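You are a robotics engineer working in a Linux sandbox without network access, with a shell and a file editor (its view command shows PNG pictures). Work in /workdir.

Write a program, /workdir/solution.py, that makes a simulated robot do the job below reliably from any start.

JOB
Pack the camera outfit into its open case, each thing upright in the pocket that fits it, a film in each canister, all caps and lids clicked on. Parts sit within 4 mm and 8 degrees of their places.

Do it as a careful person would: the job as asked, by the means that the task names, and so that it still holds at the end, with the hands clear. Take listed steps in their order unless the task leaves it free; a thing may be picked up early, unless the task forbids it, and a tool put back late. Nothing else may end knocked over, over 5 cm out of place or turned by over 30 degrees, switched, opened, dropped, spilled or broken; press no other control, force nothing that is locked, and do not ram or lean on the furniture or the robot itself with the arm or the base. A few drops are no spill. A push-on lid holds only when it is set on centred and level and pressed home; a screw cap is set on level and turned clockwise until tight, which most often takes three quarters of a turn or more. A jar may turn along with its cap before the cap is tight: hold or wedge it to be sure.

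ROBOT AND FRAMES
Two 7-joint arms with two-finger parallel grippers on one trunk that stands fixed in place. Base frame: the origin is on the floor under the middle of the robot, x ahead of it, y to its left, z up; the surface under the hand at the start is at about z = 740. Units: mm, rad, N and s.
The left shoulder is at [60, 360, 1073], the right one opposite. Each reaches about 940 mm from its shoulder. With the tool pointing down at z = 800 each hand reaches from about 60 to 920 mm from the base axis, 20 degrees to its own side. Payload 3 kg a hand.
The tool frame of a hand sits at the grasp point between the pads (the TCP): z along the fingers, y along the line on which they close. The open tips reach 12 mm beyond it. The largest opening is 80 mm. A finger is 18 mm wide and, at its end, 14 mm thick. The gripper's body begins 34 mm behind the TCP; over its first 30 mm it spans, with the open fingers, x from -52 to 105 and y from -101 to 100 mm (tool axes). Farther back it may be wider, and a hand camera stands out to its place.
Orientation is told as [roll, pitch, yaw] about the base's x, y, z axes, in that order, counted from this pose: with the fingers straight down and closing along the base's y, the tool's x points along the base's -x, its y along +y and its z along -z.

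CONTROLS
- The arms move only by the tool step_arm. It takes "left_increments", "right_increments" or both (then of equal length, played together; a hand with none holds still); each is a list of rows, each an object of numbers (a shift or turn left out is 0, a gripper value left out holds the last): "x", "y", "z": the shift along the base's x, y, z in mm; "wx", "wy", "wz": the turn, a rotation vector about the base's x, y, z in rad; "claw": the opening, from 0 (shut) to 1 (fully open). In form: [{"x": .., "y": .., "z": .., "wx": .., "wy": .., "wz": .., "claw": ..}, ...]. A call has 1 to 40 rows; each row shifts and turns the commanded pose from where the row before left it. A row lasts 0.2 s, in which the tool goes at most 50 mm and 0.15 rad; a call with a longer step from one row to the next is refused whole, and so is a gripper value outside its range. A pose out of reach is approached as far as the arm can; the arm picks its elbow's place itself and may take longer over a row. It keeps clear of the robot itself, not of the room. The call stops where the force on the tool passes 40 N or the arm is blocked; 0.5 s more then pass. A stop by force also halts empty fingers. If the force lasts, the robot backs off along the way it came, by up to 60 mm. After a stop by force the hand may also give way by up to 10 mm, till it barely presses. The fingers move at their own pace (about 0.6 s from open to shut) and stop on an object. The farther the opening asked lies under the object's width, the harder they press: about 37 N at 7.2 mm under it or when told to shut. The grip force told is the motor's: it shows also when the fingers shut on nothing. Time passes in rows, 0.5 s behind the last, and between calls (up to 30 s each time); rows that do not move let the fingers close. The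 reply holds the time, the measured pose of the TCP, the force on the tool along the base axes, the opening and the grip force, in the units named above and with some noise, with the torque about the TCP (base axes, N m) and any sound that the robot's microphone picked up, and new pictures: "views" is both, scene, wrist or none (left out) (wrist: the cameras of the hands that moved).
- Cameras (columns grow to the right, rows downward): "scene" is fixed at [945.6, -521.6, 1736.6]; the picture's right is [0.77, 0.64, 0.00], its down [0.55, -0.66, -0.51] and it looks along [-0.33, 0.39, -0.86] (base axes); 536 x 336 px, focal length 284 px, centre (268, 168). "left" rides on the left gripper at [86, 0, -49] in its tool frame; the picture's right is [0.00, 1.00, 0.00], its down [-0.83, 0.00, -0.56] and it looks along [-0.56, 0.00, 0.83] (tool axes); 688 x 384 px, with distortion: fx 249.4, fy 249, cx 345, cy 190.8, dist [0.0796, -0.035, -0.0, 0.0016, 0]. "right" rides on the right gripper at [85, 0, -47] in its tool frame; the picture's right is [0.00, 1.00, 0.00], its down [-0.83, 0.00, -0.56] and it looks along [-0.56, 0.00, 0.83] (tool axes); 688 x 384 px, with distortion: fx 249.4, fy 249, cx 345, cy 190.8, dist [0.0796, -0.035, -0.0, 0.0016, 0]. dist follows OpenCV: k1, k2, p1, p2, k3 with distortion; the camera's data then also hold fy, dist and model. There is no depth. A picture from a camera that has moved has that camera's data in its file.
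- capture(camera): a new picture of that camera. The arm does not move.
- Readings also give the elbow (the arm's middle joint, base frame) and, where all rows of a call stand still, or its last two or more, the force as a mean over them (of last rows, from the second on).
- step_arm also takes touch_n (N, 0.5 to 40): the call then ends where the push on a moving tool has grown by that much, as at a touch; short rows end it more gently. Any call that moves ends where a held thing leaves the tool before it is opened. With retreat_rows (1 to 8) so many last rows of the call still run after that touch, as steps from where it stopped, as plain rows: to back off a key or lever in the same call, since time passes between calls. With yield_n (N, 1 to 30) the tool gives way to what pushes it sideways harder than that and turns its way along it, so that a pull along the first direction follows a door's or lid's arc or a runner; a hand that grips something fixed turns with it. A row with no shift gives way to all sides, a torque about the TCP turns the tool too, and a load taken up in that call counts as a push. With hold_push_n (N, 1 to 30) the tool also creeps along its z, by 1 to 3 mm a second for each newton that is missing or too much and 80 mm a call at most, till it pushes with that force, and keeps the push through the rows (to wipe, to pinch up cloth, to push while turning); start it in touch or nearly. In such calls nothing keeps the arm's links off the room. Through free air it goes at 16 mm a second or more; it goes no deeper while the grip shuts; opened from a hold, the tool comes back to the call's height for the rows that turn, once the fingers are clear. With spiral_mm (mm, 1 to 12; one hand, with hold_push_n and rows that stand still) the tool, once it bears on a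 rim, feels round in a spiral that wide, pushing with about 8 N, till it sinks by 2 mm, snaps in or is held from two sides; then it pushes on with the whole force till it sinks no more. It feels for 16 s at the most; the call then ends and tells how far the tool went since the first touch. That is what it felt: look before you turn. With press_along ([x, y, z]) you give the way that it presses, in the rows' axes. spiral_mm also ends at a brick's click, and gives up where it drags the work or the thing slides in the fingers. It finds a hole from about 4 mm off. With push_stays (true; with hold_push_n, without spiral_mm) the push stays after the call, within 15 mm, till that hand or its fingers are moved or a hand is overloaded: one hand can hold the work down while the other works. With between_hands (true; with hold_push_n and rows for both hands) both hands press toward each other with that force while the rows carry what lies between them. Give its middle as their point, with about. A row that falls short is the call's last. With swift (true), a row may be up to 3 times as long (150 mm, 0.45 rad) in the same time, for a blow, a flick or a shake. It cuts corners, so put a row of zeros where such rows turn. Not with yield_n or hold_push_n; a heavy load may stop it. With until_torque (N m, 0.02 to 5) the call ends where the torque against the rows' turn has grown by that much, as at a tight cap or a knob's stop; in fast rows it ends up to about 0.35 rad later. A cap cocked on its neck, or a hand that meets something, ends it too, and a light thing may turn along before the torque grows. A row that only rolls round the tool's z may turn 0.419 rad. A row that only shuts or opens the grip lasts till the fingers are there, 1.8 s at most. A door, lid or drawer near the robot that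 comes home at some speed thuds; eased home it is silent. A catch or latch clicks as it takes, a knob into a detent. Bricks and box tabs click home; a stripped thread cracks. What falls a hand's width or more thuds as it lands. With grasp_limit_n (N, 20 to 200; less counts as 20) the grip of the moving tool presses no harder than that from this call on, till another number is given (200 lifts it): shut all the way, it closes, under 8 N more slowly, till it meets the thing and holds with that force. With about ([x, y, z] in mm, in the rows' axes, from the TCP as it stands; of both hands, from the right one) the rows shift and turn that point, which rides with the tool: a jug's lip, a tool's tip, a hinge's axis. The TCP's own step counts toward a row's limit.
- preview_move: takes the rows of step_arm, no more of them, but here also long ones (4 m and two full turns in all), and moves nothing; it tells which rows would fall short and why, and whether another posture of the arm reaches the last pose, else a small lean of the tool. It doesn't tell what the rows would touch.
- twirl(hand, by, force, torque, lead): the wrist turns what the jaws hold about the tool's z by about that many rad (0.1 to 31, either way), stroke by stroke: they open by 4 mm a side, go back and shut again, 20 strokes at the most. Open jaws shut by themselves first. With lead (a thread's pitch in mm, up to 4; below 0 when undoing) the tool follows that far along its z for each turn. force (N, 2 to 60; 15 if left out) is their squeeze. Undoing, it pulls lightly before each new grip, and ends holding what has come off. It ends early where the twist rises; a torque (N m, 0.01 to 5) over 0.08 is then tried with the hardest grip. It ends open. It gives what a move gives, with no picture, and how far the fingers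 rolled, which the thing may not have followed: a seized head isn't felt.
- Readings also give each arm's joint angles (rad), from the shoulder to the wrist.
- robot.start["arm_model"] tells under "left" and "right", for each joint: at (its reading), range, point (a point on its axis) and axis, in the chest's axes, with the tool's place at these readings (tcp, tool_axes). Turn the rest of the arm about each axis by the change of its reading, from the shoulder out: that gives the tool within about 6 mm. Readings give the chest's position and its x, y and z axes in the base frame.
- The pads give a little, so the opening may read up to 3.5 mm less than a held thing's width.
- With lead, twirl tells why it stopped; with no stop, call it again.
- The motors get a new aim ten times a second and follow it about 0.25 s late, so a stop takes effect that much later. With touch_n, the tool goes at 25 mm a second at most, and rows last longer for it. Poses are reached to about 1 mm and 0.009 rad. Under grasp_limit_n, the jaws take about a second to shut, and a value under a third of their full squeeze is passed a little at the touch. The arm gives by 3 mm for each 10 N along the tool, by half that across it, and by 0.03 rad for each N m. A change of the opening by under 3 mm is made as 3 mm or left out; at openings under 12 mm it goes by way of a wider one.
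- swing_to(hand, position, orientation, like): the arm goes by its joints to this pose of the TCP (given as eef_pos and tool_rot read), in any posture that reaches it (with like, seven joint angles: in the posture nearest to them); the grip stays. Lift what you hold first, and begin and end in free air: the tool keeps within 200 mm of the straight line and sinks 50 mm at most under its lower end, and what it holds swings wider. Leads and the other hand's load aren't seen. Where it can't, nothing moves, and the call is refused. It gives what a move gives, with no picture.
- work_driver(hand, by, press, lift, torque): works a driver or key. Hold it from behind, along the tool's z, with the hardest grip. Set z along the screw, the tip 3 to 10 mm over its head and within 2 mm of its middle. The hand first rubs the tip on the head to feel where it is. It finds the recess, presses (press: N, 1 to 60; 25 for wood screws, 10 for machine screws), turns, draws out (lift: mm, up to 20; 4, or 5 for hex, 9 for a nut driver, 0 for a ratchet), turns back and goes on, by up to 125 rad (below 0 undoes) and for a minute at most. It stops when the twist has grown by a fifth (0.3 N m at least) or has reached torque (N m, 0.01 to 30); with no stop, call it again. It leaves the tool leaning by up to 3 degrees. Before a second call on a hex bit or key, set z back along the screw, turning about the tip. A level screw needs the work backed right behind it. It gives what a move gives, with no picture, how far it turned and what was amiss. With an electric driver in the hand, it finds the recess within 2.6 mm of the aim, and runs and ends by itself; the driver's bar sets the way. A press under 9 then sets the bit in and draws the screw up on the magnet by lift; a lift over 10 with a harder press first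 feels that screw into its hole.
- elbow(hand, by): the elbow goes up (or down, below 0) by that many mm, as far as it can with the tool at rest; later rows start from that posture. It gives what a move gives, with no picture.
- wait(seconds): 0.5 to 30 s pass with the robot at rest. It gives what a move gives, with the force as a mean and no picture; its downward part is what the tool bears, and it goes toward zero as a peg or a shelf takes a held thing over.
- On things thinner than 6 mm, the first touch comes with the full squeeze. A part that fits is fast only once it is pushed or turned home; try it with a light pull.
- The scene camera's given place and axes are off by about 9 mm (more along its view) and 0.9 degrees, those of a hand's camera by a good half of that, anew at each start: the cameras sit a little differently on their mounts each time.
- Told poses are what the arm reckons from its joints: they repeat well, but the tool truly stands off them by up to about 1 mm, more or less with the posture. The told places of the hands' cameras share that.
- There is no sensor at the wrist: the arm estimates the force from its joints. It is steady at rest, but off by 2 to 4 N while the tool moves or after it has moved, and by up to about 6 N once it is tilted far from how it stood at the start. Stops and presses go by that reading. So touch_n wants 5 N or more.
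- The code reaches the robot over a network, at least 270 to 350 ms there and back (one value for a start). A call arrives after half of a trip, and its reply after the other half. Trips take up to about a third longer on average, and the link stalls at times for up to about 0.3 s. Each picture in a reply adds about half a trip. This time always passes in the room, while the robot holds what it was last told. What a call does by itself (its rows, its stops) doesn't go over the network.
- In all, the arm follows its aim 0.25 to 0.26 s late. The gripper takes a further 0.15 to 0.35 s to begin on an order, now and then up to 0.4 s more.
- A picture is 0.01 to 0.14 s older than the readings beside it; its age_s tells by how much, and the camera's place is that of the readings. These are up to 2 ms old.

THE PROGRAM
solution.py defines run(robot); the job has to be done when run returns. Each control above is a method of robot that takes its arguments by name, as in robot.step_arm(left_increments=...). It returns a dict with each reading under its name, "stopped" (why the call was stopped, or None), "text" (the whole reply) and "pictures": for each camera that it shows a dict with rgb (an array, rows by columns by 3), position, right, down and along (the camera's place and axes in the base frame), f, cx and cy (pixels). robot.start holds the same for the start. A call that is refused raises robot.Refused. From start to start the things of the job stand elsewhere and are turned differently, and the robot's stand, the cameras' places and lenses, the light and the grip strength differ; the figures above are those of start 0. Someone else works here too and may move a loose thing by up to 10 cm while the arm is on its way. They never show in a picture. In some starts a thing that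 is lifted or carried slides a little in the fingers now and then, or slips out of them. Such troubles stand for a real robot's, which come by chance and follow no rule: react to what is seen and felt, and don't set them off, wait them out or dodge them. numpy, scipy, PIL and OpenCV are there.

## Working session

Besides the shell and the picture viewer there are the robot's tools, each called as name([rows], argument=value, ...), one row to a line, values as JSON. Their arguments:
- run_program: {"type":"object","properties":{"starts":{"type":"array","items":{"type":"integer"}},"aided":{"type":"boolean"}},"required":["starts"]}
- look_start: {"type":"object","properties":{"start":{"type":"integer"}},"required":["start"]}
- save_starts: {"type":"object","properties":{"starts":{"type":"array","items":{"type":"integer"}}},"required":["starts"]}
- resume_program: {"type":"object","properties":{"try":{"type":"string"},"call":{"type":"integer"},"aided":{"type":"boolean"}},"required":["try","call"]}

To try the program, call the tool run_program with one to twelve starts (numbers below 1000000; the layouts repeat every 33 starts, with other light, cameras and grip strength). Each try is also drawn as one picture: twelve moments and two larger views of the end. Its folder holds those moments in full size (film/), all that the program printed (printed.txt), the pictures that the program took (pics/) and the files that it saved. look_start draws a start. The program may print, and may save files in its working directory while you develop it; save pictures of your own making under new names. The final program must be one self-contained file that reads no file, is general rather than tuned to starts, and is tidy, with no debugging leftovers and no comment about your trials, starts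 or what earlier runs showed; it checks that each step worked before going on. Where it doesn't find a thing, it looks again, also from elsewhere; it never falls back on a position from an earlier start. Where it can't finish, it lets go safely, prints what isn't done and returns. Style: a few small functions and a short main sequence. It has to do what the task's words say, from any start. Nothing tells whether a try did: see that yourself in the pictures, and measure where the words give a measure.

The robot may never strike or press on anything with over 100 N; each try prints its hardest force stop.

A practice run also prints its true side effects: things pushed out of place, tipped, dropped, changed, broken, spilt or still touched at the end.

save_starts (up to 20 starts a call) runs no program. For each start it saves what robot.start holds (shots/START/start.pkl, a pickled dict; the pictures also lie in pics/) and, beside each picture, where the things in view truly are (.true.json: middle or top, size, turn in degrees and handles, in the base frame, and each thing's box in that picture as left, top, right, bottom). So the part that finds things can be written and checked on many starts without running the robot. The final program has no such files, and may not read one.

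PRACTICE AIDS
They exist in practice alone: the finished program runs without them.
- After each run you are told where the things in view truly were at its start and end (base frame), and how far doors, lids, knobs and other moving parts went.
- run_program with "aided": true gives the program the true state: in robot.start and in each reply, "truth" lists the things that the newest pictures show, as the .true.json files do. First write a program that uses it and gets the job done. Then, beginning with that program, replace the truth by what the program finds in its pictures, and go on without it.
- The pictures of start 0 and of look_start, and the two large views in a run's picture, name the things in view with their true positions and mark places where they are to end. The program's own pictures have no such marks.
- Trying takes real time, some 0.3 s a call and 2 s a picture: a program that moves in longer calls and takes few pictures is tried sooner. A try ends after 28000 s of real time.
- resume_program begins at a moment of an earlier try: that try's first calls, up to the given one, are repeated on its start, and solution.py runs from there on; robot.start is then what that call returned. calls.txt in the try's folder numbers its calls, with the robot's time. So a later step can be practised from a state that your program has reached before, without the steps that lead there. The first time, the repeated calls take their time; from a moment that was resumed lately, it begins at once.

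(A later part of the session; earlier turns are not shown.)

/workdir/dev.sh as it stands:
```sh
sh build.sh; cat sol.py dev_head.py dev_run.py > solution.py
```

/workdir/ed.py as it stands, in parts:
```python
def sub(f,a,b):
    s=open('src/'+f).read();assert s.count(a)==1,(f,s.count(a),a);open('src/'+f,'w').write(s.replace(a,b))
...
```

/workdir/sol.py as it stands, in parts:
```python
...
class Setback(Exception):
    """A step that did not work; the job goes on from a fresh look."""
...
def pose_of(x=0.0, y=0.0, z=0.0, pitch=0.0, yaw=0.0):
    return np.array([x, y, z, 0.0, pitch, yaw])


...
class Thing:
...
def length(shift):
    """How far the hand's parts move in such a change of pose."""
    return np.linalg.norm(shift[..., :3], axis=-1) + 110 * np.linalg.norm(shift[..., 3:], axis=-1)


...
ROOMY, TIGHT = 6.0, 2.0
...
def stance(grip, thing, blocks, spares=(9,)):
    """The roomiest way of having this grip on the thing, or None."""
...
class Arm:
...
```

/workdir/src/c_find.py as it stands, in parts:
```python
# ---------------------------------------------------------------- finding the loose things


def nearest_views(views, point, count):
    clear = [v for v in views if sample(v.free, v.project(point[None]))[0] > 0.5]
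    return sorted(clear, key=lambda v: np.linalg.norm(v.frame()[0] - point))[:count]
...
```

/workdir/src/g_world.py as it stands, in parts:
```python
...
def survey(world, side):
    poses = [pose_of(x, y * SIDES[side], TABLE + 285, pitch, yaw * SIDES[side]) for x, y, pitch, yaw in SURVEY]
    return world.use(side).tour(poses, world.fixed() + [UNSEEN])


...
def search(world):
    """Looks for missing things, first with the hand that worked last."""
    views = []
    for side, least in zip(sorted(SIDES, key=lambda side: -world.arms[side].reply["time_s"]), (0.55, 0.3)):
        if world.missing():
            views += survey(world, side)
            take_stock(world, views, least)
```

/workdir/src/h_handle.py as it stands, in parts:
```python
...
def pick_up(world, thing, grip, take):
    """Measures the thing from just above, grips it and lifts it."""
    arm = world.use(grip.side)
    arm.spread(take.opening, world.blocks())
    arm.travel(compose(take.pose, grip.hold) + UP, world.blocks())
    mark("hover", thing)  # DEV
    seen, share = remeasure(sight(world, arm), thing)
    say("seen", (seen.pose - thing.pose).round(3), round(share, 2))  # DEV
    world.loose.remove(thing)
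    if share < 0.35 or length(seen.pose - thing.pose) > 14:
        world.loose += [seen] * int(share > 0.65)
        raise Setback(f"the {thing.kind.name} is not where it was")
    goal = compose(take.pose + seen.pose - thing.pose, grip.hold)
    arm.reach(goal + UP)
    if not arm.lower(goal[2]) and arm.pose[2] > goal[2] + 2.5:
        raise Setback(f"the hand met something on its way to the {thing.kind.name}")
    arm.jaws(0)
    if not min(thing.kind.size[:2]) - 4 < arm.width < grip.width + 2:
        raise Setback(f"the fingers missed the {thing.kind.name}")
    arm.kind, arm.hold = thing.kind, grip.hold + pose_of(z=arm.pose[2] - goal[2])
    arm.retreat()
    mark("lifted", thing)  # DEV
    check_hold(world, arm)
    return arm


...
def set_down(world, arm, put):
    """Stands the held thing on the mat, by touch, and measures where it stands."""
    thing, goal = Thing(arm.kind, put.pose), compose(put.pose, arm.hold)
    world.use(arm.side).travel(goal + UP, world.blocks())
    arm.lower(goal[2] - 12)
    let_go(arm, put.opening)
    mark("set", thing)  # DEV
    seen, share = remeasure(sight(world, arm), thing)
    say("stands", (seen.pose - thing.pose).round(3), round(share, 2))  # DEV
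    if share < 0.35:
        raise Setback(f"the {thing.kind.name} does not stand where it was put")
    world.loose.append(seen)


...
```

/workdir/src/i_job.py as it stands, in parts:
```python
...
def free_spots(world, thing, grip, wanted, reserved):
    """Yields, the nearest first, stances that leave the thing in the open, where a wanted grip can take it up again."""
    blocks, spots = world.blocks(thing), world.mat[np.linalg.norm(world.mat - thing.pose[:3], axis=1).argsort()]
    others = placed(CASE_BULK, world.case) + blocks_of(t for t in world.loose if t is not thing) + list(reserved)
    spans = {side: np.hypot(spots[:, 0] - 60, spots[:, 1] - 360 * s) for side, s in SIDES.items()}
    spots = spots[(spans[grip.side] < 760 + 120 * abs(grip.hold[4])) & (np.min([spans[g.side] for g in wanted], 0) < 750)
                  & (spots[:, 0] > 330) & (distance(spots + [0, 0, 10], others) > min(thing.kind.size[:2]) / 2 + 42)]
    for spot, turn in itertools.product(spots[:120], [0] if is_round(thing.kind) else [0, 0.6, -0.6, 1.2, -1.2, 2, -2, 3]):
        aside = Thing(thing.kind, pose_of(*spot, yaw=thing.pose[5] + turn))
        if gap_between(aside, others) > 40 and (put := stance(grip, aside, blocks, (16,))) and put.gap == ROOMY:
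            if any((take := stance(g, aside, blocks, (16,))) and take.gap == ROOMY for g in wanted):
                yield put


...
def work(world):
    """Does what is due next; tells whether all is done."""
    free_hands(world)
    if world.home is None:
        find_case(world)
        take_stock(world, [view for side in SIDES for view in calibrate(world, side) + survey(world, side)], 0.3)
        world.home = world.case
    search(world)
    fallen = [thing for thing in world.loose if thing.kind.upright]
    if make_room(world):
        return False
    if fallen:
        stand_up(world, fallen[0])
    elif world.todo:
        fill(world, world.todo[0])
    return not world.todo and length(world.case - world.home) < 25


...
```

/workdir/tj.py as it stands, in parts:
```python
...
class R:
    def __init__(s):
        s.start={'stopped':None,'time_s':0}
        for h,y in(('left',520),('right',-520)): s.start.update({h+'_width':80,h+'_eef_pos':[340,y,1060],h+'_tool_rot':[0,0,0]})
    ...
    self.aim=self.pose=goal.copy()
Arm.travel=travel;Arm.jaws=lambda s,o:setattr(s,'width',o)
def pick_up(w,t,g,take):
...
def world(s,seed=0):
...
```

```bash
cd /workdir && python - <<'E'
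from ed import *
sub('h_handle.py','''    if share < 0.35 or length(seen.pose - thing.pose) > 14:
        world.loose += [seen] * int(share > 0.65)
''','''    if share < FOUND or length(seen.pose - thing.pose) > 14:
        world.loose += [] if share < FOUND else [seen]
''')
sub('h_handle.py','''    if share < 0.35:
        raise Setback(f"the {thing.kind.name} does not stand''','''    if share < FOUND:
        raise Setback(f"the {thing.kind.name} does not stand''')
sub('c_find.py','''finding the loose things

''','''finding the loose things

FOUND = 0.3  # the least share of an outline that has to agree with the pictures

''')
sub('g_world.py','(0.55, 0.3))','(0.55, FOUND))')
sub('i_job.py','survey(world, side)], 0.3)','survey(world, side)], FOUND)')
sub('i_job.py','''            if any((take := stance(g, aside, blocks, (16,))) and take.gap == ROOMY for g in wanted):
                yield put
''','''            nudged = [Thing(aside.kind, aside.pose + pose_of(yaw=yaw)) for yaw in (-0.12, 0.12)]
            if any(all((take := stance(g, t, blocks, (16,))) and take.gap == ROOMY for t in nudged) for g in wanted):
                yield put
''')
E
sh dev.sh; python - <<'E'
s=open('/workdir/tj.py').read()
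s=s.replace("Arm.travel=travel;","Arm.travel=travel;Arm.unwind=lambda *a:None;").replace("s.start={'stopped':None,","s.start={'text':'','stopped':None,")
open('/workdir/tj.py','w').write(s)
E
(timeout 570 python tj.py q $(seq 0 2 32) > o1.txt 2>&1 &) ; timeout 570 python tj.py q $(seq 1 2 31) > o2.txt 2>&1; sleep 5; cat o1.txt o2.txt | cut -c1-150 | sort -n
```

```text
0 31s aside 3 ["['light meter', 'canister'] [-60.   0.]", "['light meter', 'canister'] [60.  0.]"] ['camera [568. 296.] left [55.    0.    0.    3.14]
1 20s aside 2 [] ['camera [630. 494.] left [55.    0.    0.    3.14] 4.0 6.0'] 0 left 0 
2 32s aside 5 ["['medium lens cap'] [-60.  70.]", "['medium lens cap'] [ 60. -70.]"] ['camera [615. 482.] left [55.    0.    0.    3.14] 4.0 6.0'] 0 l
3 38s aside 7 ["['light meter', 'long lens'] [-100. -140.]", "['light meter', 'long lens'] [100. 140.]"] ['camera [726. 353.] left [55.    0.    0.   
4 31s aside 1 [] ['camera [625. 432.] left [55.    0.    0.    3.14] 4.0 6.0'] 0 left 0 
5 35s aside 7 ["['flash unit'] [ -60. -210.]", "['flash unit'] [ 60. 210.]"] ['camera [715. 476.] left [55.    0.    0.    3.14] 4.0 6.0'] 0 left 0 
6 36s aside 5 ["['film', 'film'] [-60. 140.]", "['film', 'film'] [  60. -140.]"] ['camera [398. 200.] left [55.    0.    0.    3.14] 4.0 6.0'] 1 left 
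7 35s aside 7 ["['long lens', 'film'] [-60. 140.]", "['long lens', 'film'] [  60. -140.]", "['long lens'] [-180. -140.]", "['long lens'] [180. 140.]"]
8 24s aside 0 [] ['camera [784. 514.] left [55.    0.    0.    3.14] 4.0 6.0'] 0 left 0 
9 37s aside 5 ["['short lens', 'canister'] [-60.  70.]", "['short lens', 'canister'] [ 60. -70.]", "['short lens'] [-60. -70.]", "['short lens'] [60. 
10 30s aside 5 ["['canister', 'film'] [-60. 140.]", "['canister', 'film'] [  60. -140.]"] ['camera [430. 284.] left [55.    0.    0.    3.14] 4.0 6.0'
11 37s aside 5 ["['light meter', 'long lens'] [-180.  -70.]", "['light meter', 'long lens'] [180.  70.]"] ['camera [700. 428.] left [55.    0.    0.  
12 30s aside 3 ["['long lens'] [-60. -70.]", "['long lens'] [60. 70.]"] ['camera [815. 454.] left [55.    0.    0.    3.14] 4.0 6.0'] 0 left 0 
13 56s aside 4 ["['long lens', 'film'] [-140.  140.]", "['long lens', 'film'] [ 140. -140.]"] ['camera [494. 464.] left [55.    0.    0.    3.14] 4.0 
14 52s aside 6 ["['flash unit', 'large lens cap'] [-180.   70.]", "['flash unit', 'large lens cap'] [180. -70.]", "['flash unit'] [-60. -70.]", "['fla
15 51s aside 10 ["['light meter', 'canister', 'film', 'film'] [-60. 210.]", "['light meter', 'canister', 'film', 'film'] [  60. -210.]", "['light mete
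16 52s aside 9 ["['camera', 'canister', 'film'] [-180.   70.]", "['camera', 'canister', 'film'] [180. -70.]", "['camera'] [-140.  -70.]", "['camera'] 
17 55s aside 5 ["['short lens'] [-180. -140.]", "['short lens'] [180. 140.]"] ['camera [710. 272.] left [55.    0.    0.    3.14] 4.0 6.0'] 1 left 0 
18 23s aside 0 [] ['camera [656. 369.] left [55.    0.    0.    3.14] 4.0 6.0'] 0 left 0 
19 35s aside 2 ["['long lens'] [-60. -70.]", "['long lens'] [60. 70.]"] ['camera [509. 629.] left [55.    0.    0.    3.14] 4.0 6.0'] 0 left 0 
20 43s aside 6 ["['canister', 'small lens cap'] [-60. 210.]", "['canister', 'small lens cap'] [  60. -210.]"] ['camera [398. 200.] left [55.    0.    
21 47s aside 8 ["['light meter', 'small lens cap'] [-60.   0.]", "['light meter', 'small lens cap'] [60.  0.]", "['light meter'] [-100.  -70.]", "['li
22 41s aside 7 ["['medium lens', 'canister'] [-180.   70.]", "['medium lens', 'canister'] [180. -70.]"] ['camera [662. 344.] left [55.    0.    0.    
23 24s aside 4 ["['canister'] [-140.   70.]", "['canister'] [140. -70.]"] ['camera [614. 464.] left [55.    0.    0.    3.14] 4.0 6.0'] 1 left 0 
24 28s aside 4 ["['film'] [-60. 140.]", "['film'] [  60. -140.]"] ['camera [494. 392.] left [55.    0.    0.    3.14] 4.0 6.0'] 1 left 0 
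25 27s aside 5 ["['film'] [-100.   70.]", "['film'] [100. -70.]"] ['camera [377. 166.] left [55.    0.    0.    3.14] 4.0 6.0'] 0 left 0 
26 31s aside 3 ["['flash unit'] [-180.    0.]", "['flash unit'] [180.   0.]"] ['camera [642. 340.] left [55.    0.    0.    3.14] 4.0 6.0'] 0 left 0 
27 29s aside 6 ["['large lens cap', 'canister lid'] [-180.  140.]", "['large lens cap', 'canister lid'] [ 180. -140.]"] ['camera [764. 393.] left [55.
28 28s aside 7 ["['canister', 'film'] [-60. 210.]", "['canister', 'film'] [  60. -210.]"] ['camera [474. 380.] left [55.    0.    0.    3.14] 4.0 6.0'
29 28s aside 5 ["['film', 'canister'] [-60. 140.]", "['film', 'canister'] [  60. -140.]"] ['camera [590. 392.] left [55.    0.    0.    3.14] 4.0 6.0'
30 25s aside 4 ["['long lens'] [ -60. -140.]", "['long lens'] [ 60. 140.]"] ['camera [719. 372.] left [55.    0.    0.    3.14] 4.0 6.0'] 0 left 0 
32 29s aside 3 ["['long lens'] [-100.    0.]", "['long lens'] [100.   0.]"] ['camera [662. 272.] left [55.    0.    0.    3.14] 4.0 6.0'] 1 left 0 
```

```bash
cd /workdir; grep -c FAIL o1.txt o2.txt; grep FAIL o1.txt o2.txt | cut -c1-600; wc -l src/*; ls; free -m
```

```text
o1.txt:0
o2.txt:0
  227 src/a_shapes.py
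  176 src/b_vision.py
  121 src/c_find.py
   92 src/d_plan.py
   71 src/e_grips.py
  132 src/f_arm.py
   99 src/g_world.py
  129 src/h_handle.py
  268 src/i_job.py
 1315 total
ba.py
build.sh
cases.pkl
cases.py
collect.py
dev.sh
dev_collect.py
dev_head.py
dev_run.py
dev_x.py
ed.py
exlib.py
exp1.py
geo.py
hs.py
kin.py
mont.py
o1.txt
o2.txt
ov.py
pics
reach.py
rect.py
runs
sheet.py
shots
sol.py
solution.py
src
src_v1
src_v2
start0
survey.py
t1.py
t2.py
tb.py
tc.py
tc2.py
td.py
tf.py
tg.py
th.py
tj.out
tj.py
tl.py
tm.py
to.py
tp.py
tq.py
tq1.py
tr.py
ts.py
tv.py
tw.py
view
x_a.npy
               total        used        free      shared  buff/cache   available
Mem:            3984         342        3503          13         360        3642
Swap:              0           0           0
```

```bash
cd /workdir; cat src/a_shapes.py src/b_vision.py src/c_find.py
```

```text
"""Packs the camera outfit into its open case.

The hand cameras are calibrated on the case's pockets and the table is surveyed for the known shapes.
Then one thing after the other is measured from close by, carried along a clear path and seated by touch.
Lengths are in mm and angles in rad. A pose is [x, y, z, roll, pitch, yaw] in the base frame.
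"""
import itertools
from collections import Counter, namedtuple
from dataclasses import dataclass
from functools import cached_property

import cv2
import numpy as np
from scipy import ndimage
from scipy.optimize import least_squares
from scipy.sparse.csgraph import dijkstra
from scipy.spatial.transform import Rotation


class Setback(Exception):
    """A step that did not work; the job goes on from a fresh look."""


# ---------------------------------------------------------------- geometry

Block = namedtuple("Block", "centre half radius axes")


def pose_of(x=0.0, y=0.0, z=0.0, pitch=0.0, yaw=0.0):
    return np.array([x, y, z, 0.0, pitch, yaw])


def axes_of(pose):
    return Rotation.from_euler("xyz", pose[..., 3:]).as_matrix()


def to_base(pose, points):
    return points @ axes_of(pose).T + pose[:3]


def compose(outer, inner):
    """The pose that inner, given in the frame of outer, has; its yaw runs on beyond half a turn."""
    turn = Rotation.from_matrix(axes_of(outer) @ axes_of(inner)).as_euler("xyz")
    yaw = outer[5] + inner[5]
    return np.r_[to_base(outer, inner[:3]), turn[:2], yaw + wrap(turn[2] - yaw)]


def inverse(pose):
    turn = Rotation.from_matrix(axes_of(pose).T).as_euler("xyz")
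    return np.r_[-pose[:3] @ axes_of(pose), turn[:2], wrap(turn[2] + pose[5]) - pose[5]]


def unit(vectors):
    return vectors / (np.linalg.norm(vectors, axis=-1, keepdims=True) + 1e-12)


def wrap(angle):
    return (angle + np.pi) % (2 * np.pi) - np.pi


def box(xs, ys, zs, radius=0.0):
    """A block between the given bounds; radius rounds its upright edges."""
    bounds = np.array([xs, ys, zs], float)
    return Block(bounds.mean(1), np.ptp(bounds, axis=1) / 2, radius, np.eye(3))


def drum(diameter, low, high):
    r = diameter / 2
    return box((-r, r), (-r, r), (low, high), r)


def circle(radius, height):
    angles = np.arange(36) * np.pi / 18
    return np.c_[radius * np.cos(angles), radius * np.sin(angles), np.full(36, height)]


def placed(blocks, pose):
    return [Block(to_base(pose, b.centre), b.half, b.radius, axes_of(pose) @ b.axes) for b in blocks]


def distance(points, blocks):
    """Signed distance from each point to the nearest block."""
    nearest = np.full(points.shape[:-1], np.inf)
    for b in blocks:
        x, y, z = np.moveaxis(np.abs((points - b.centre) @ b.axes) - b.half + [b.radius, b.radius, 0], -1, 0)
        side = np.hypot(x.clip(0), y.clip(0)) + np.maximum(x, y).clip(None, 0) - b.radius
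        nearest = np.minimum(nearest, np.hypot(side.clip(0), z.clip(0)) + np.maximum(side, z).clip(None, 0))
    return nearest


def corners(block):
    angles = np.arange(32) * np.pi / 16 + np.pi / 32
    ring = np.c_[np.cos(angles), np.sin(angles)]
    ring = np.unique(np.sign(ring) * (block.half[:2] - block.radius) + ring * block.radius, axis=0)
    points = [(x, y, z) for x, y in ring for z in (-block.half[2], block.half[2])]
    return np.array(points) @ block.axes.T + block.centre


def beads(block, size):
    """Rows of [x, y, z, radius]: small balls that stand for the block in tests of clearance."""
    r = min(size, block.half.min())
    grid = np.array(list(itertools.product(*[np.linspace(r - h, h - r, int(np.ceil((h - r) / (0.8 * r))) + 1) for h in block.half])))
    core = block.half[:2] - max(block.radius, r)
    out = grid[:, :2] - grid[:, :2].clip(-core, core)
    grid[:, :2] -= out - unit(out) * np.linalg.norm(out, axis=1, keepdims=True).clip(0, max(block.radius - r, 0))
    return np.c_[grid @ block.axes.T + block.centre, np.full(len(grid), r)]


# ---------------------------------------------------------------- the outfit and its case

TABLE, FOAM, FLOOR = 740.0, 40.0, 12.0  # the foam's top and the pockets' floors are told from the table


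@dataclass(eq=False)
class Kind:
    name: str
    size: tuple
    look: list  # blocks whose hull is what shows against the mat
    grips: tuple  # how far above its foot the fingers may end
    pale: tuple = ()  # spots that are paler than those at its other end
    extras: tuple = ()  # blocks that jut out of it
    upright: "Kind" = None  # of a fallen thing: what it is once it stands again


def bevelled(x, y, low, high, bevel):
    cut = 0.6 * bevel
    return [box((-x, x), (-y, y), (low + cut, high - cut), bevel), box((cut - x, x - cut), (cut - y, y - cut), (low, high), bevel - cut)]


def lens(name, width, height, grips):
    return Kind(name, (width, width, height), [drum(width - 0.6, 8, height - 8.5), drum(width - 8.5, 8, height)], grips, [(0, 0, 3)])


def cap(name, width):
    return Kind(name, (width, width, 12), [drum(width - 0.5, 0.6, 11.5)], (2.5,))


CAMERA = Kind("camera", (128, 34, 68), bevelled(63.5, 16.5, 2.4, 69, 3.8), (43, 50), [(25, y, 75) for y in (-4, 0, 4)],
              (box((-15, 39), (-29, 0), (4, 58)), box((-8, 32), (-16, 16), (60, 86)), box((-58, 58), (-9, 9), (60, 77))))
METER = Kind("light meter", (22, 52, 72), bevelled(11, 26, 0, 72, 4), (45, 52), [(0, 0, 58)])
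FLASH = Kind("flash unit", (32, 40, 82), bevelled(15.8, 19.6, 0.5, 81.2, 3.2), (54, 62), [(0, 0, 66)])
CANISTER = Kind("canister", (33, 33, 53), [drum(33, 1, 53)], (34,), [(0, 0, 0)])
FILM = Kind("film", (24, 24, 42), [drum(23.5, 2.5, 41.5), drum(11, 3, 46.5)], (33,), [(0, 0, 35)])
LID = Kind("canister lid", (39, 39, 10), [drum(38, 0.5, 9.5)], (2.5,))
LENSES = [lens("short lens", 45, 44, (30,)), lens("medium lens", 52, 60, (35,)), lens("long lens", 58, 88, (56, 64))]
CAPS = [cap("small lens cap", 45), cap("medium lens cap", 52), cap("large lens cap", 58)]

# Pockets as (thing, x, y, yaw) in the frame of the case, whose lid stands open on its +x side.
POCKETS = [(CANISTER, -48, -82, 0), (CANISTER, -48, -32, 0), (CANISTER, -48, 18, 0),
           (LENSES[0], -48, -136, 0), (LENSES[1], 44, -125, 0), (LENSES[2], 44, -36, 0),
           (CAMERA, 50, 88, -np.pi / 2), (FLASH, -48, 80, np.pi / 2), (METER, -48, 140, np.pi / 2)]
CAMERA_POCKET = [(-65, -18), (-16, -18), (-16, -30), (40, -30), (40, -18), (65, -18), (65, 18), (-65, 18)]
CHAMFER = 2.2

LID_POSE = pose_of(103, 0, 53, pitch=0.169)
CASE_BULK = [box((-98, 100), (-174, 174), (0, 52)), box((-127, -98), (-50, 50), (15, 45)),
             *placed([box((0, 64), (-174, 174), (0, 197))], LID_POSE)]
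CASE_PARTS = [box((-98, 100), (-174, 174), (0, FOAM - 5)), CASE_BULK[1],
              *[box(xs, (-174, 174), (0, 52)) for xs in ((-100, -94), (94, 104))],
              *[box((-98, 100), ys, (0, 52)) for ys in ((-175, -170), (170, 175))],
              *placed([box((52, 64), (-174, 174), (0, 197)), box((0, 64), (-174, 174), (192, 197)),
                       box((0, 64), (-174, 174), (0, 5)), box((0, 64), (-175, -170), (0, 197)),
                       box((0, 64), (170, 175), (0, 197))], LID_POSE)]


def is_round(kind):
    return kind.size[0] == kind.size[1]


def parts(kind):
    x, y, height = kind.size
    return [box((-x / 2, x / 2), (-y / 2, y / 2), (0, height), x / 2 * is_round(kind)), *kind.extras]


def lying(kind, turn):
    """The kind on its side, with its top toward +x."""
    x, y, height = kind.size
    thick, wide = (y, x) if turn else (x, y)
    look = placed(placed(kind.look, pose_of(yaw=turn)), pose_of(-height / 2, 0, thick / 2, pitch=np.pi / 2))
    level = kind.pale[0][2]
    ring = np.array([spot for a in (-0.5, 0.5) for b in (-0.15, 0, 0.15) for spot in ((0, a, b), (0, b, a))]) * (1 if level else 0.4)
    pale = ring * [0, wide, thick] + [level - height / 2, 0, thick / 2]
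    return Kind("fallen " + kind.name, (height, wide, thick), look, (max(thick / 2 - 9, 2.5),), pale, upright=kind)


def upturned(kind):
    return Kind("upturned " + kind.name, kind.size, kind.look, kind.grips, upright=kind)


FALLEN = [lying(kind, 0) for kind in (CANISTER, FILM, FLASH, METER, *LENSES)] + [lying(kind, np.pi / 2) for kind in (FLASH, METER)]


def pocket_rim(kind, x, y, yaw):
    """The corners of a pocket's mouth, anticlockwise; a round one's lie at the foot of its chamfer."""
    a, b = np.array(kind.size[:2]) / 2 + 1
    rim = CAMERA_POCKET if kind is CAMERA else [(-a, -b), (a, -b), (a, b), (-a, b)]
    return to_base(pose_of(x, y, FOAM, yaw=yaw), circle(a, -CHAMFER) if is_round(kind) else np.c_[rim, np.zeros(len(rim))])


@dataclass(eq=False)
class Thing:
    kind: Kind
    pose: np.ndarray  # of the middle of its foot

    @property
    def sort(self):
        return self.kind.upright or self.kind

    def blocks(self):
        return placed(parts(self.kind), self.pose)


def blocks_of(things):
    return [block for thing in things for block in thing.blocks()]


def seats():
    """Where each thing ends, in the frame of the case and in the order of packing. A film is let go inside its canister."""
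    for kind, x, y, yaw in POCKETS:
        stack = [(kind, 0)]
        if kind is CANISTER:
            stack += [(FILM, 24), (LID, 47)]
        if kind in LENSES:
            stack += [(CAPS[LENSES.index(kind)], kind.size[2] - 8)]
        yield from (Thing(part, pose_of(x, y, FLOOR + z, yaw=yaw)) for part, z in stack)


# ---------------------------------------------------------------- pictures


def fingers(opening):
    """Both fingers in the frame of the hand's pose, whose z points back to the wrist and whose -x to the camera."""
    steps = [(9, 0, 14, -12, 7), (10, 5, 20, 7, 17), (11, 11, 27, 17, 36)]
    return [box((-x, x), (side * (opening / 2 + near), side * (opening / 2 + far)), (low, high))
            for side in (-1, 1) for x, near, far, low, high in steps]


class View:
    """A picture of an arm's camera. The arm's mount corrects the camera's told place, and its tint the colour cast."""

    def __init__(self, picture, arm):
        self.told = np.array(picture["position"], float), np.array([picture[k] for k in ("right", "down", "along")]).T
        self.rgb, self.mount, self.tint, self.tool, self.opening = picture["rgb"], arm.mount, arm.tint, arm.pose, arm.width
        self.lens = np.array([[picture["f"], 0, picture["cx"] - 0.5], [0, picture["fy"], picture["cy"] - 0.5], [0, 0, 1]])
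        self.dist = np.array(picture["dist"], float)
        self.free = np.ones(self.rgb.shape[:2], np.uint8)

    def plane(self, red=0.0, green=0.0, blue=0.0):
        return cv2.GaussianBlur(self.rgb @ np.float32(self.tint * [red, green, blue]), (0, 0), 0.7)

    @cached_property
    def blue(self):
        return self.plane(blue=1)

    @cached_property
    def greenness(self):
        return self.plane(green=1) - np.maximum(self.plane(red=1), self.plane(blue=1))

    @cached_property
    def solid(self):
        """0 on the green mat, 1 on all else."""
        return np.clip(1.6 - 16 * self.greenness / (self.plane(green=1) + 15), 0, 1)

    def frame(self):
        origin, axes = self.told
        return origin + axes @ self.mount[:3], axes @ Rotation.from_rotvec(self.mount[3:] / 100).as_matrix()

    def flat(self, points):
        """Undistorted picture coordinates; what is far out of view is kept from folding back into it."""
        origin, axes = self.frame()
        local = (points - origin) @ axes
        return local[..., :2] / np.maximum(local[..., 2:], np.linalg.norm(local[..., :2], axis=-1, keepdims=True) / 1.7)

    def project(self, points):
        x, y = np.moveaxis(self.flat(points), -1, 0)
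        k1, k2, p1, p2, k3 = self.dist
        r2 = x * x + y * y
        gain = 1 + r2 * (k1 + r2 * (k2 + r2 * k3)) + 2 * p1 * y + 2 * p2 * x
        return np.stack([x * gain + p2 * r2, y * gain + p1 * r2], -1) * self.lens.diagonal()[:2] + self.lens[:2, 2]

    def mask(self, blocks):
        """Marks the pixels in which neither these blocks nor the fingers show."""
        origin, axes = self.frame()
        height, width = self.free.shape
        pixels = np.mgrid[:width:2, :height:2].T.reshape(-1, 1, 2) + 0.5
        rays = np.c_[cv2.undistortPoints(pixels, self.lens, self.dist)[:, 0], np.ones(len(pixels))] @ axes.T
        hit = np.zeros(len(rays), bool)
        for b in blocks + placed(fingers(self.opening), self.tool):
            start, way = (origin - b.centre) @ b.axes, rays @ b.axes + 1e-9
            middle, span = -start / way, (b.half + 2) / np.abs(way)
            hit |= (middle - span).max(1).clip(0) < (middle + span).min(1)
        self.free = np.uint8(~hit).reshape(height // 2, -1).repeat(2, 0).repeat(2, 1)
        self.free[:4] = self.free[-4:] = self.free[:, :4] = self.free[:, -4:] = 0
        return self


def sample(image, pixels, order=1):
    return ndimage.map_coordinates(image, [pixels[..., 1], pixels[..., 0]], np.float32, order, prefilter=False)


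def along(loop, spacing):
    """Probes round a closed line: pairs of a point and one a little farther on."""
    steps = np.roll(loop, -1, 0) - loop
    ends = np.cumsum(np.linalg.norm(steps, axis=1))
    marks = np.arange(spacing / 2, ends[-1], spacing)
    side = np.searchsorted(ends, marks)
    ways = unit(steps[side])
    points = loop[side] + steps[side] - ways * (ends[side] - marks)[:, None]
    return np.stack([points, points + ways / 2])


def across(view, probes):
    """The probes' pixels and the outward normals there."""
    pixels, ahead = view.project(probes)
    return pixels, unit(ahead - pixels)[..., ::-1] * [-1, 1]


def silhouette(view, kind, pose, spacing=3.0):
    """Probes, in the thing's own frame, on its outline as this view sees it."""
    points = np.vstack([corners(b) for b in kind.look])
    hull = cv2.convexHull(np.float32(view.flat(to_base(pose, points))), clockwise=True, returnPoints=False)
    return along(points[hull[:, 0]], spacing)


def find_edges(view, image, probes, radius):
    """Where the image rises most steeply across each probe: which were found, their pixels and their normals."""
    pixels, normals = across(view, probes)
    steps = np.arange(-radius - 0.5, radius + 0.6, 0.25)
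    line = pixels[:, None] + normals[:, None] * steps[:, None]
    slope = ndimage.gaussian_filter1d(sample(image, line), 2, order=1) * 4
    peak = slope[:, 1:-1].argmax(1) + 1
    before, best, after = (slope[np.arange(len(peak)), peak + k] for k in (-1, 0, 1))
    shift = steps[peak] + (before - after) / np.minimum(before - 2 * best + after, -1e-6) / 8
    seen = sample(view.free, line).min(1) > 0.99
    found = seen & (best > 1.0) & (best >= np.maximum(before, after))
    return seen, found, pixels + normals * np.where(found, shift, 0)[:, None], normals


def fit_edges(pose, free, outlines, radii, mounts=(), doubt=30.0):
    """Moves the free parts of a pose, and any mounts, till the outlines lie on the pictures' edges.

    outlines(pose) yields (view, image, probes). Returns the pose and how many of the visible probes agree, of how many.
    """
    pose, n = pose.copy(), len(free)
    first = np.r_[pose[free], np.zeros(6 * len(mounts))]
    scale = np.r_[np.array([1, 1, 0.1, 0.02, 0.02, 0.02])[free] * doubt, np.tile([10, 10, 10, 1, 1, 1], len(mounts))]

    def misses(values):
        pose[free] = values[:n]
        for mount, part in zip(mounts, values[n:].reshape(-1, 6)):
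            mount[:] = part
        gaps = [((view.project(to_base(pose, points)) - edges) * normals).sum(1) for view, points, edges, normals in matches]
        return np.concatenate(gaps + [(values - first) / scale])

    values = np.r_[pose[free], np.ravel(mounts)]
    for radius in radii:
        matches, visible = [], 0
        for view, image, probes in outlines(pose):
            seen, found, edges, normals = find_edges(view, image, to_base(pose, probes), radius)
            matches.append((view, probes[0, found], edges[found], normals[found]))
            visible += seen.sum()
        values = least_squares(misses, values, loss="cauchy", f_scale=radius / 5, x_scale=scale, max_nfev=8).x
        gaps = misses(values)[:-len(values)]
    return pose, (np.abs(gaps) < 1.0).sum(), visible


# ---------------------------------------------------------------- finding the case


def spot_case(views, pockets):
    """The rough pose of the case: where the pattern of its pockets shows best in a picture laid flat."""
    template = np.ones((89, 165), np.float32)
    for pocket in pockets:
        cv2.fillPoly(template, [np.int32((pocket_rim(*pocket)[:, 1::-1] + [164, 88]) / 2 + 0.5)], 0)
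    grid = np.moveaxis(np.mgrid[350:1000:2, -560:560:2, :1], 0, -1)[:, :, 0] + [0, 0, TABLE + FOAM]
    found = []
    for view, yaw in itertools.product(views, np.arange(-0.2, 0.21, 0.05)):
        turned = cv2.warpAffine(template, cv2.getRotationMatrix2D((82, 44), np.degrees(yaw), 1), (165, 89), borderValue=1)
        scores = cv2.matchTemplate(sample(view.blue, view.project(grid)), turned, cv2.TM_CCOEFF_NORMED)
        _, score, _, (column, row) = cv2.minMaxLoc(scores)
        found.append((score, pose_of(*grid[row + 44, column + 82, :2], TABLE, yaw=yaw)))
    return max(found, key=lambda f: f[0])


def foam_tint(view, case):
    """The gains of red, green and blue that make the foam between the pockets grey."""
    pixels = view.project(to_base(case, np.linspace([0, -140, FOAM], [0, 140, FOAM], 60)))
    colour = np.median([sample(view.rgb[..., k], pixels) for k in range(3)], axis=1) + 1
    return colour[1] / colour


def pocket_outlines(views, pockets):
    """For fit_edges: the mouths of these pockets, without the part of a round one that hides its chamfer."""
    def outlines(pose):
        for view, pocket in itertools.product(views, pockets):
            probes = along(pocket_rim(*pocket), 4.0)
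            point, ahead = to_base(pose, probes)
            sight = view.frame()[0] - point
            steep = (sight * np.cross(unit(ahead - point), [0, 0, 1])).sum(1) < 0.7 * sight[:, 2]
            yield view, view.blue, probes[:, steep | (not is_round(pocket[0]))]
    return outlines


# ---------------------------------------------------------------- finding the loose things

FOUND = 0.3  # the least share of an outline that has to agree with the pictures


def nearest_views(views, point, count):
    clear = [v for v in views if sample(v.free, v.project(point[None]))[0] > 0.5]
    return sorted(clear, key=lambda v: np.linalg.norm(v.frame()[0] - point))[:count]


def contrast(views, kind, pose, shifts=np.zeros((1, 3))):
    """For each shift of the pose: how well the outline parts something from the mat, from -1 to 1."""
    total, weight = 0.0, 10.0
    for view in views:
        probes = to_base(pose, silhouette(view, kind, pose, 6.0))
        pixels, normals = view.project(probes[0] + shifts[:, None]), across(view, probes)[1]
        inside, outside = pixels - 3 * normals, pixels + 2 * normals
        free = sample(view.free, outside, 0)
        total += (free * (sample(view.solid, inside) - sample(view.solid, outside))).sum(1)
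        weight += free.sum(1)
    return total / weight


def measure(views, thing, radii, free=(0, 1)):
    """The thing with its outline fitted to the views, and the share of the outline that agrees."""
    def outlines(pose):
        return [(view, view.greenness, silhouette(view, thing.kind, pose)) for view in views]
    pose, agree, visible = fit_edges(thing.pose, [*free] + [5] * (not is_round(thing.kind)), outlines, radii)
    return Thing(thing.kind, pose), agree / (visible + 10)


def remeasure(view, thing):
    """As measure, in one close view; a box may have been turned."""
    turns = [0] if is_round(thing.kind) else [0, 0.4, -0.4, np.pi / 2]
    fits = [measure([view], Thing(thing.kind, thing.pose + pose_of(yaw=turn)), [7, 5, 3]) for turn in turns]
    return max(fits, key=lambda fit: fit[1] - 0.1 * abs(fit[0].pose[5] - thing.pose[5]))


def top_outlines(views, kind):
    """For fit_edges: a packed canister's white part above the foam, or the blue glass that lies 3 mm deep in a lens."""
    def outlines(pose):
        for view in views:
            if kind is CANISTER:
                probes = silhouette(view, kind, pose, 1.5)
                yield view, -view.blue, probes[:, probes[0, :, 2] > FOAM - FLOOR + 3]
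            else:
                probes = along(circle(kind.size[0] / 2 - 6, kind.size[2]), 2.0)
                far = (to_base(pose, probes[0]) - pose[:3])[:, :2] @ (pose[:3] - view.frame()[0])[:2] > 0
                yield view, view.plane(red=1, blue=-1), probes - np.outer(far, [0, 0, 3])
    return outlines


def vanished(views, thing):
    """Whether the mat shows where the thing should be."""
    core = to_base(thing.pose, beads(parts(thing.kind)[0], 8)[:, :3])
    near = [view for view in nearest_views(views, core.mean(0), 4) if np.linalg.norm(view.frame()[0] - core.mean(0)) < 520]
    return bool(near) and np.mean([sample(view.solid, view.project(core)) for view in near]) < 0.55


def paleness(view, thing):
    """How much paler its pale spots show than those at the other end: above 0 if it is taken the right way round."""
    spots = to_base(thing.pose, np.multiply(thing.kind.pale, [[[1, 1, 1]], [[-1, 1, 1]]]))
    pixels = view.project(spots[:, np.linalg.norm(spots[0] - view.frame()[0], axis=1).argsort()[:6]])
    pale, other = np.log(sample(view.plane(red=1), pixels) + 10)
    return np.mean((pale - other) * sample(view.free, pixels).min(0))


def facing(views, thing):
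    """Turns the camera, or a thing that lies on its side, the right way round."""
    backward = (thing.kind is CAMERA or thing.kind in FALLEN) and sum(paleness(view, thing) ** 3 for view in views) < 0
    return Thing(thing.kind, thing.pose + pose_of(yaw=np.pi * backward))


def footprints(views, table):
    """Where something stands on the mat: the grid, the marked cells, and the mat's outline."""
    grid = np.moveaxis(np.mgrid[180:1150:3, -780:780:3, :1], 0, -1)[:, :, 0] + [0, 0, table + 6]
    solid, seen = 0.0, 0.0
    for view in views:
        pixels = view.project(grid)
        free = sample(view.free, pixels, 0) / np.linalg.norm(grid - view.frame()[0], axis=2) ** 2
        solid, seen = solid + free * sample(view.solid, pixels), seen + free
    labels, count = ndimage.label(ndimage.binary_opening(solid < 0.3 * seen, iterations=3))
    if not count:
        raise Setback("the mat was not found")
    mat = cv2.convexHull(np.argwhere(labels == np.bincount(labels[labels > 0]).argmax())[:, ::-1].astype(np.int32))
    on_mat = ndimage.binary_erosion(cv2.fillConvexPoly(np.zeros(seen.shape), mat, 1), iterations=3)
    return grid - [0, 0, 6], on_mat & (solid > 0.65 * seen), on_mat


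def guesses(views, kinds, grid, marked):
    """Yields (score, thing): the best places for each kind on each footprint."""
    depth = ndimage.distance_transform_edt(marked) * 3
    labels, count = ndimage.label(depth > 6)
    for label, kind in itertools.product(range(1, count + 1), kinds):
        spots = grid[(labels == label) & (depth > 0.3 * min(kind.size[:2]))]
        for _ in range(3):
            if not len(spots):
                break
            middle = spots.mean(0)
            near = nearest_views(views, middle + [0, 0, 6], 6)
            yaws = [0.0] if is_round(kind) else np.arange(0, np.pi, 0.12 if kind is CAMERA else 0.26)
            scores = np.array([contrast(near, kind, pose_of(*middle, yaw=yaw), spots - middle) for yaw in yaws]).reshape(len(yaws), -1)
            turn, spot = np.unravel_index(scores.argmax(), scores.shape)
            if scores.max() < 0.25:
                break
            thing, share = measure(near, Thing(kind, pose_of(*spots[spot], yaw=yaws[turn])), [4, 4, 4])
            yield share, facing(near, thing)
            spots = spots[distance(spots, thing.blocks()) > 8]


def pick_out(found, wanted, known):
    """The best guesses that do not overlap each other or a known thing, as many of each kind as are wanted."""
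    wanted, things = list(wanted), []
    for _, thing in sorted(found, key=lambda f: -f[0]):
        core = to_base(thing.pose, beads(parts(thing.kind)[0], 8)[:, :3])
        if thing.sort in wanted and distance(core, blocks_of(things + known)).min() > 2:
            wanted.remove(thing.sort)
            things.append(thing)
    return things
```

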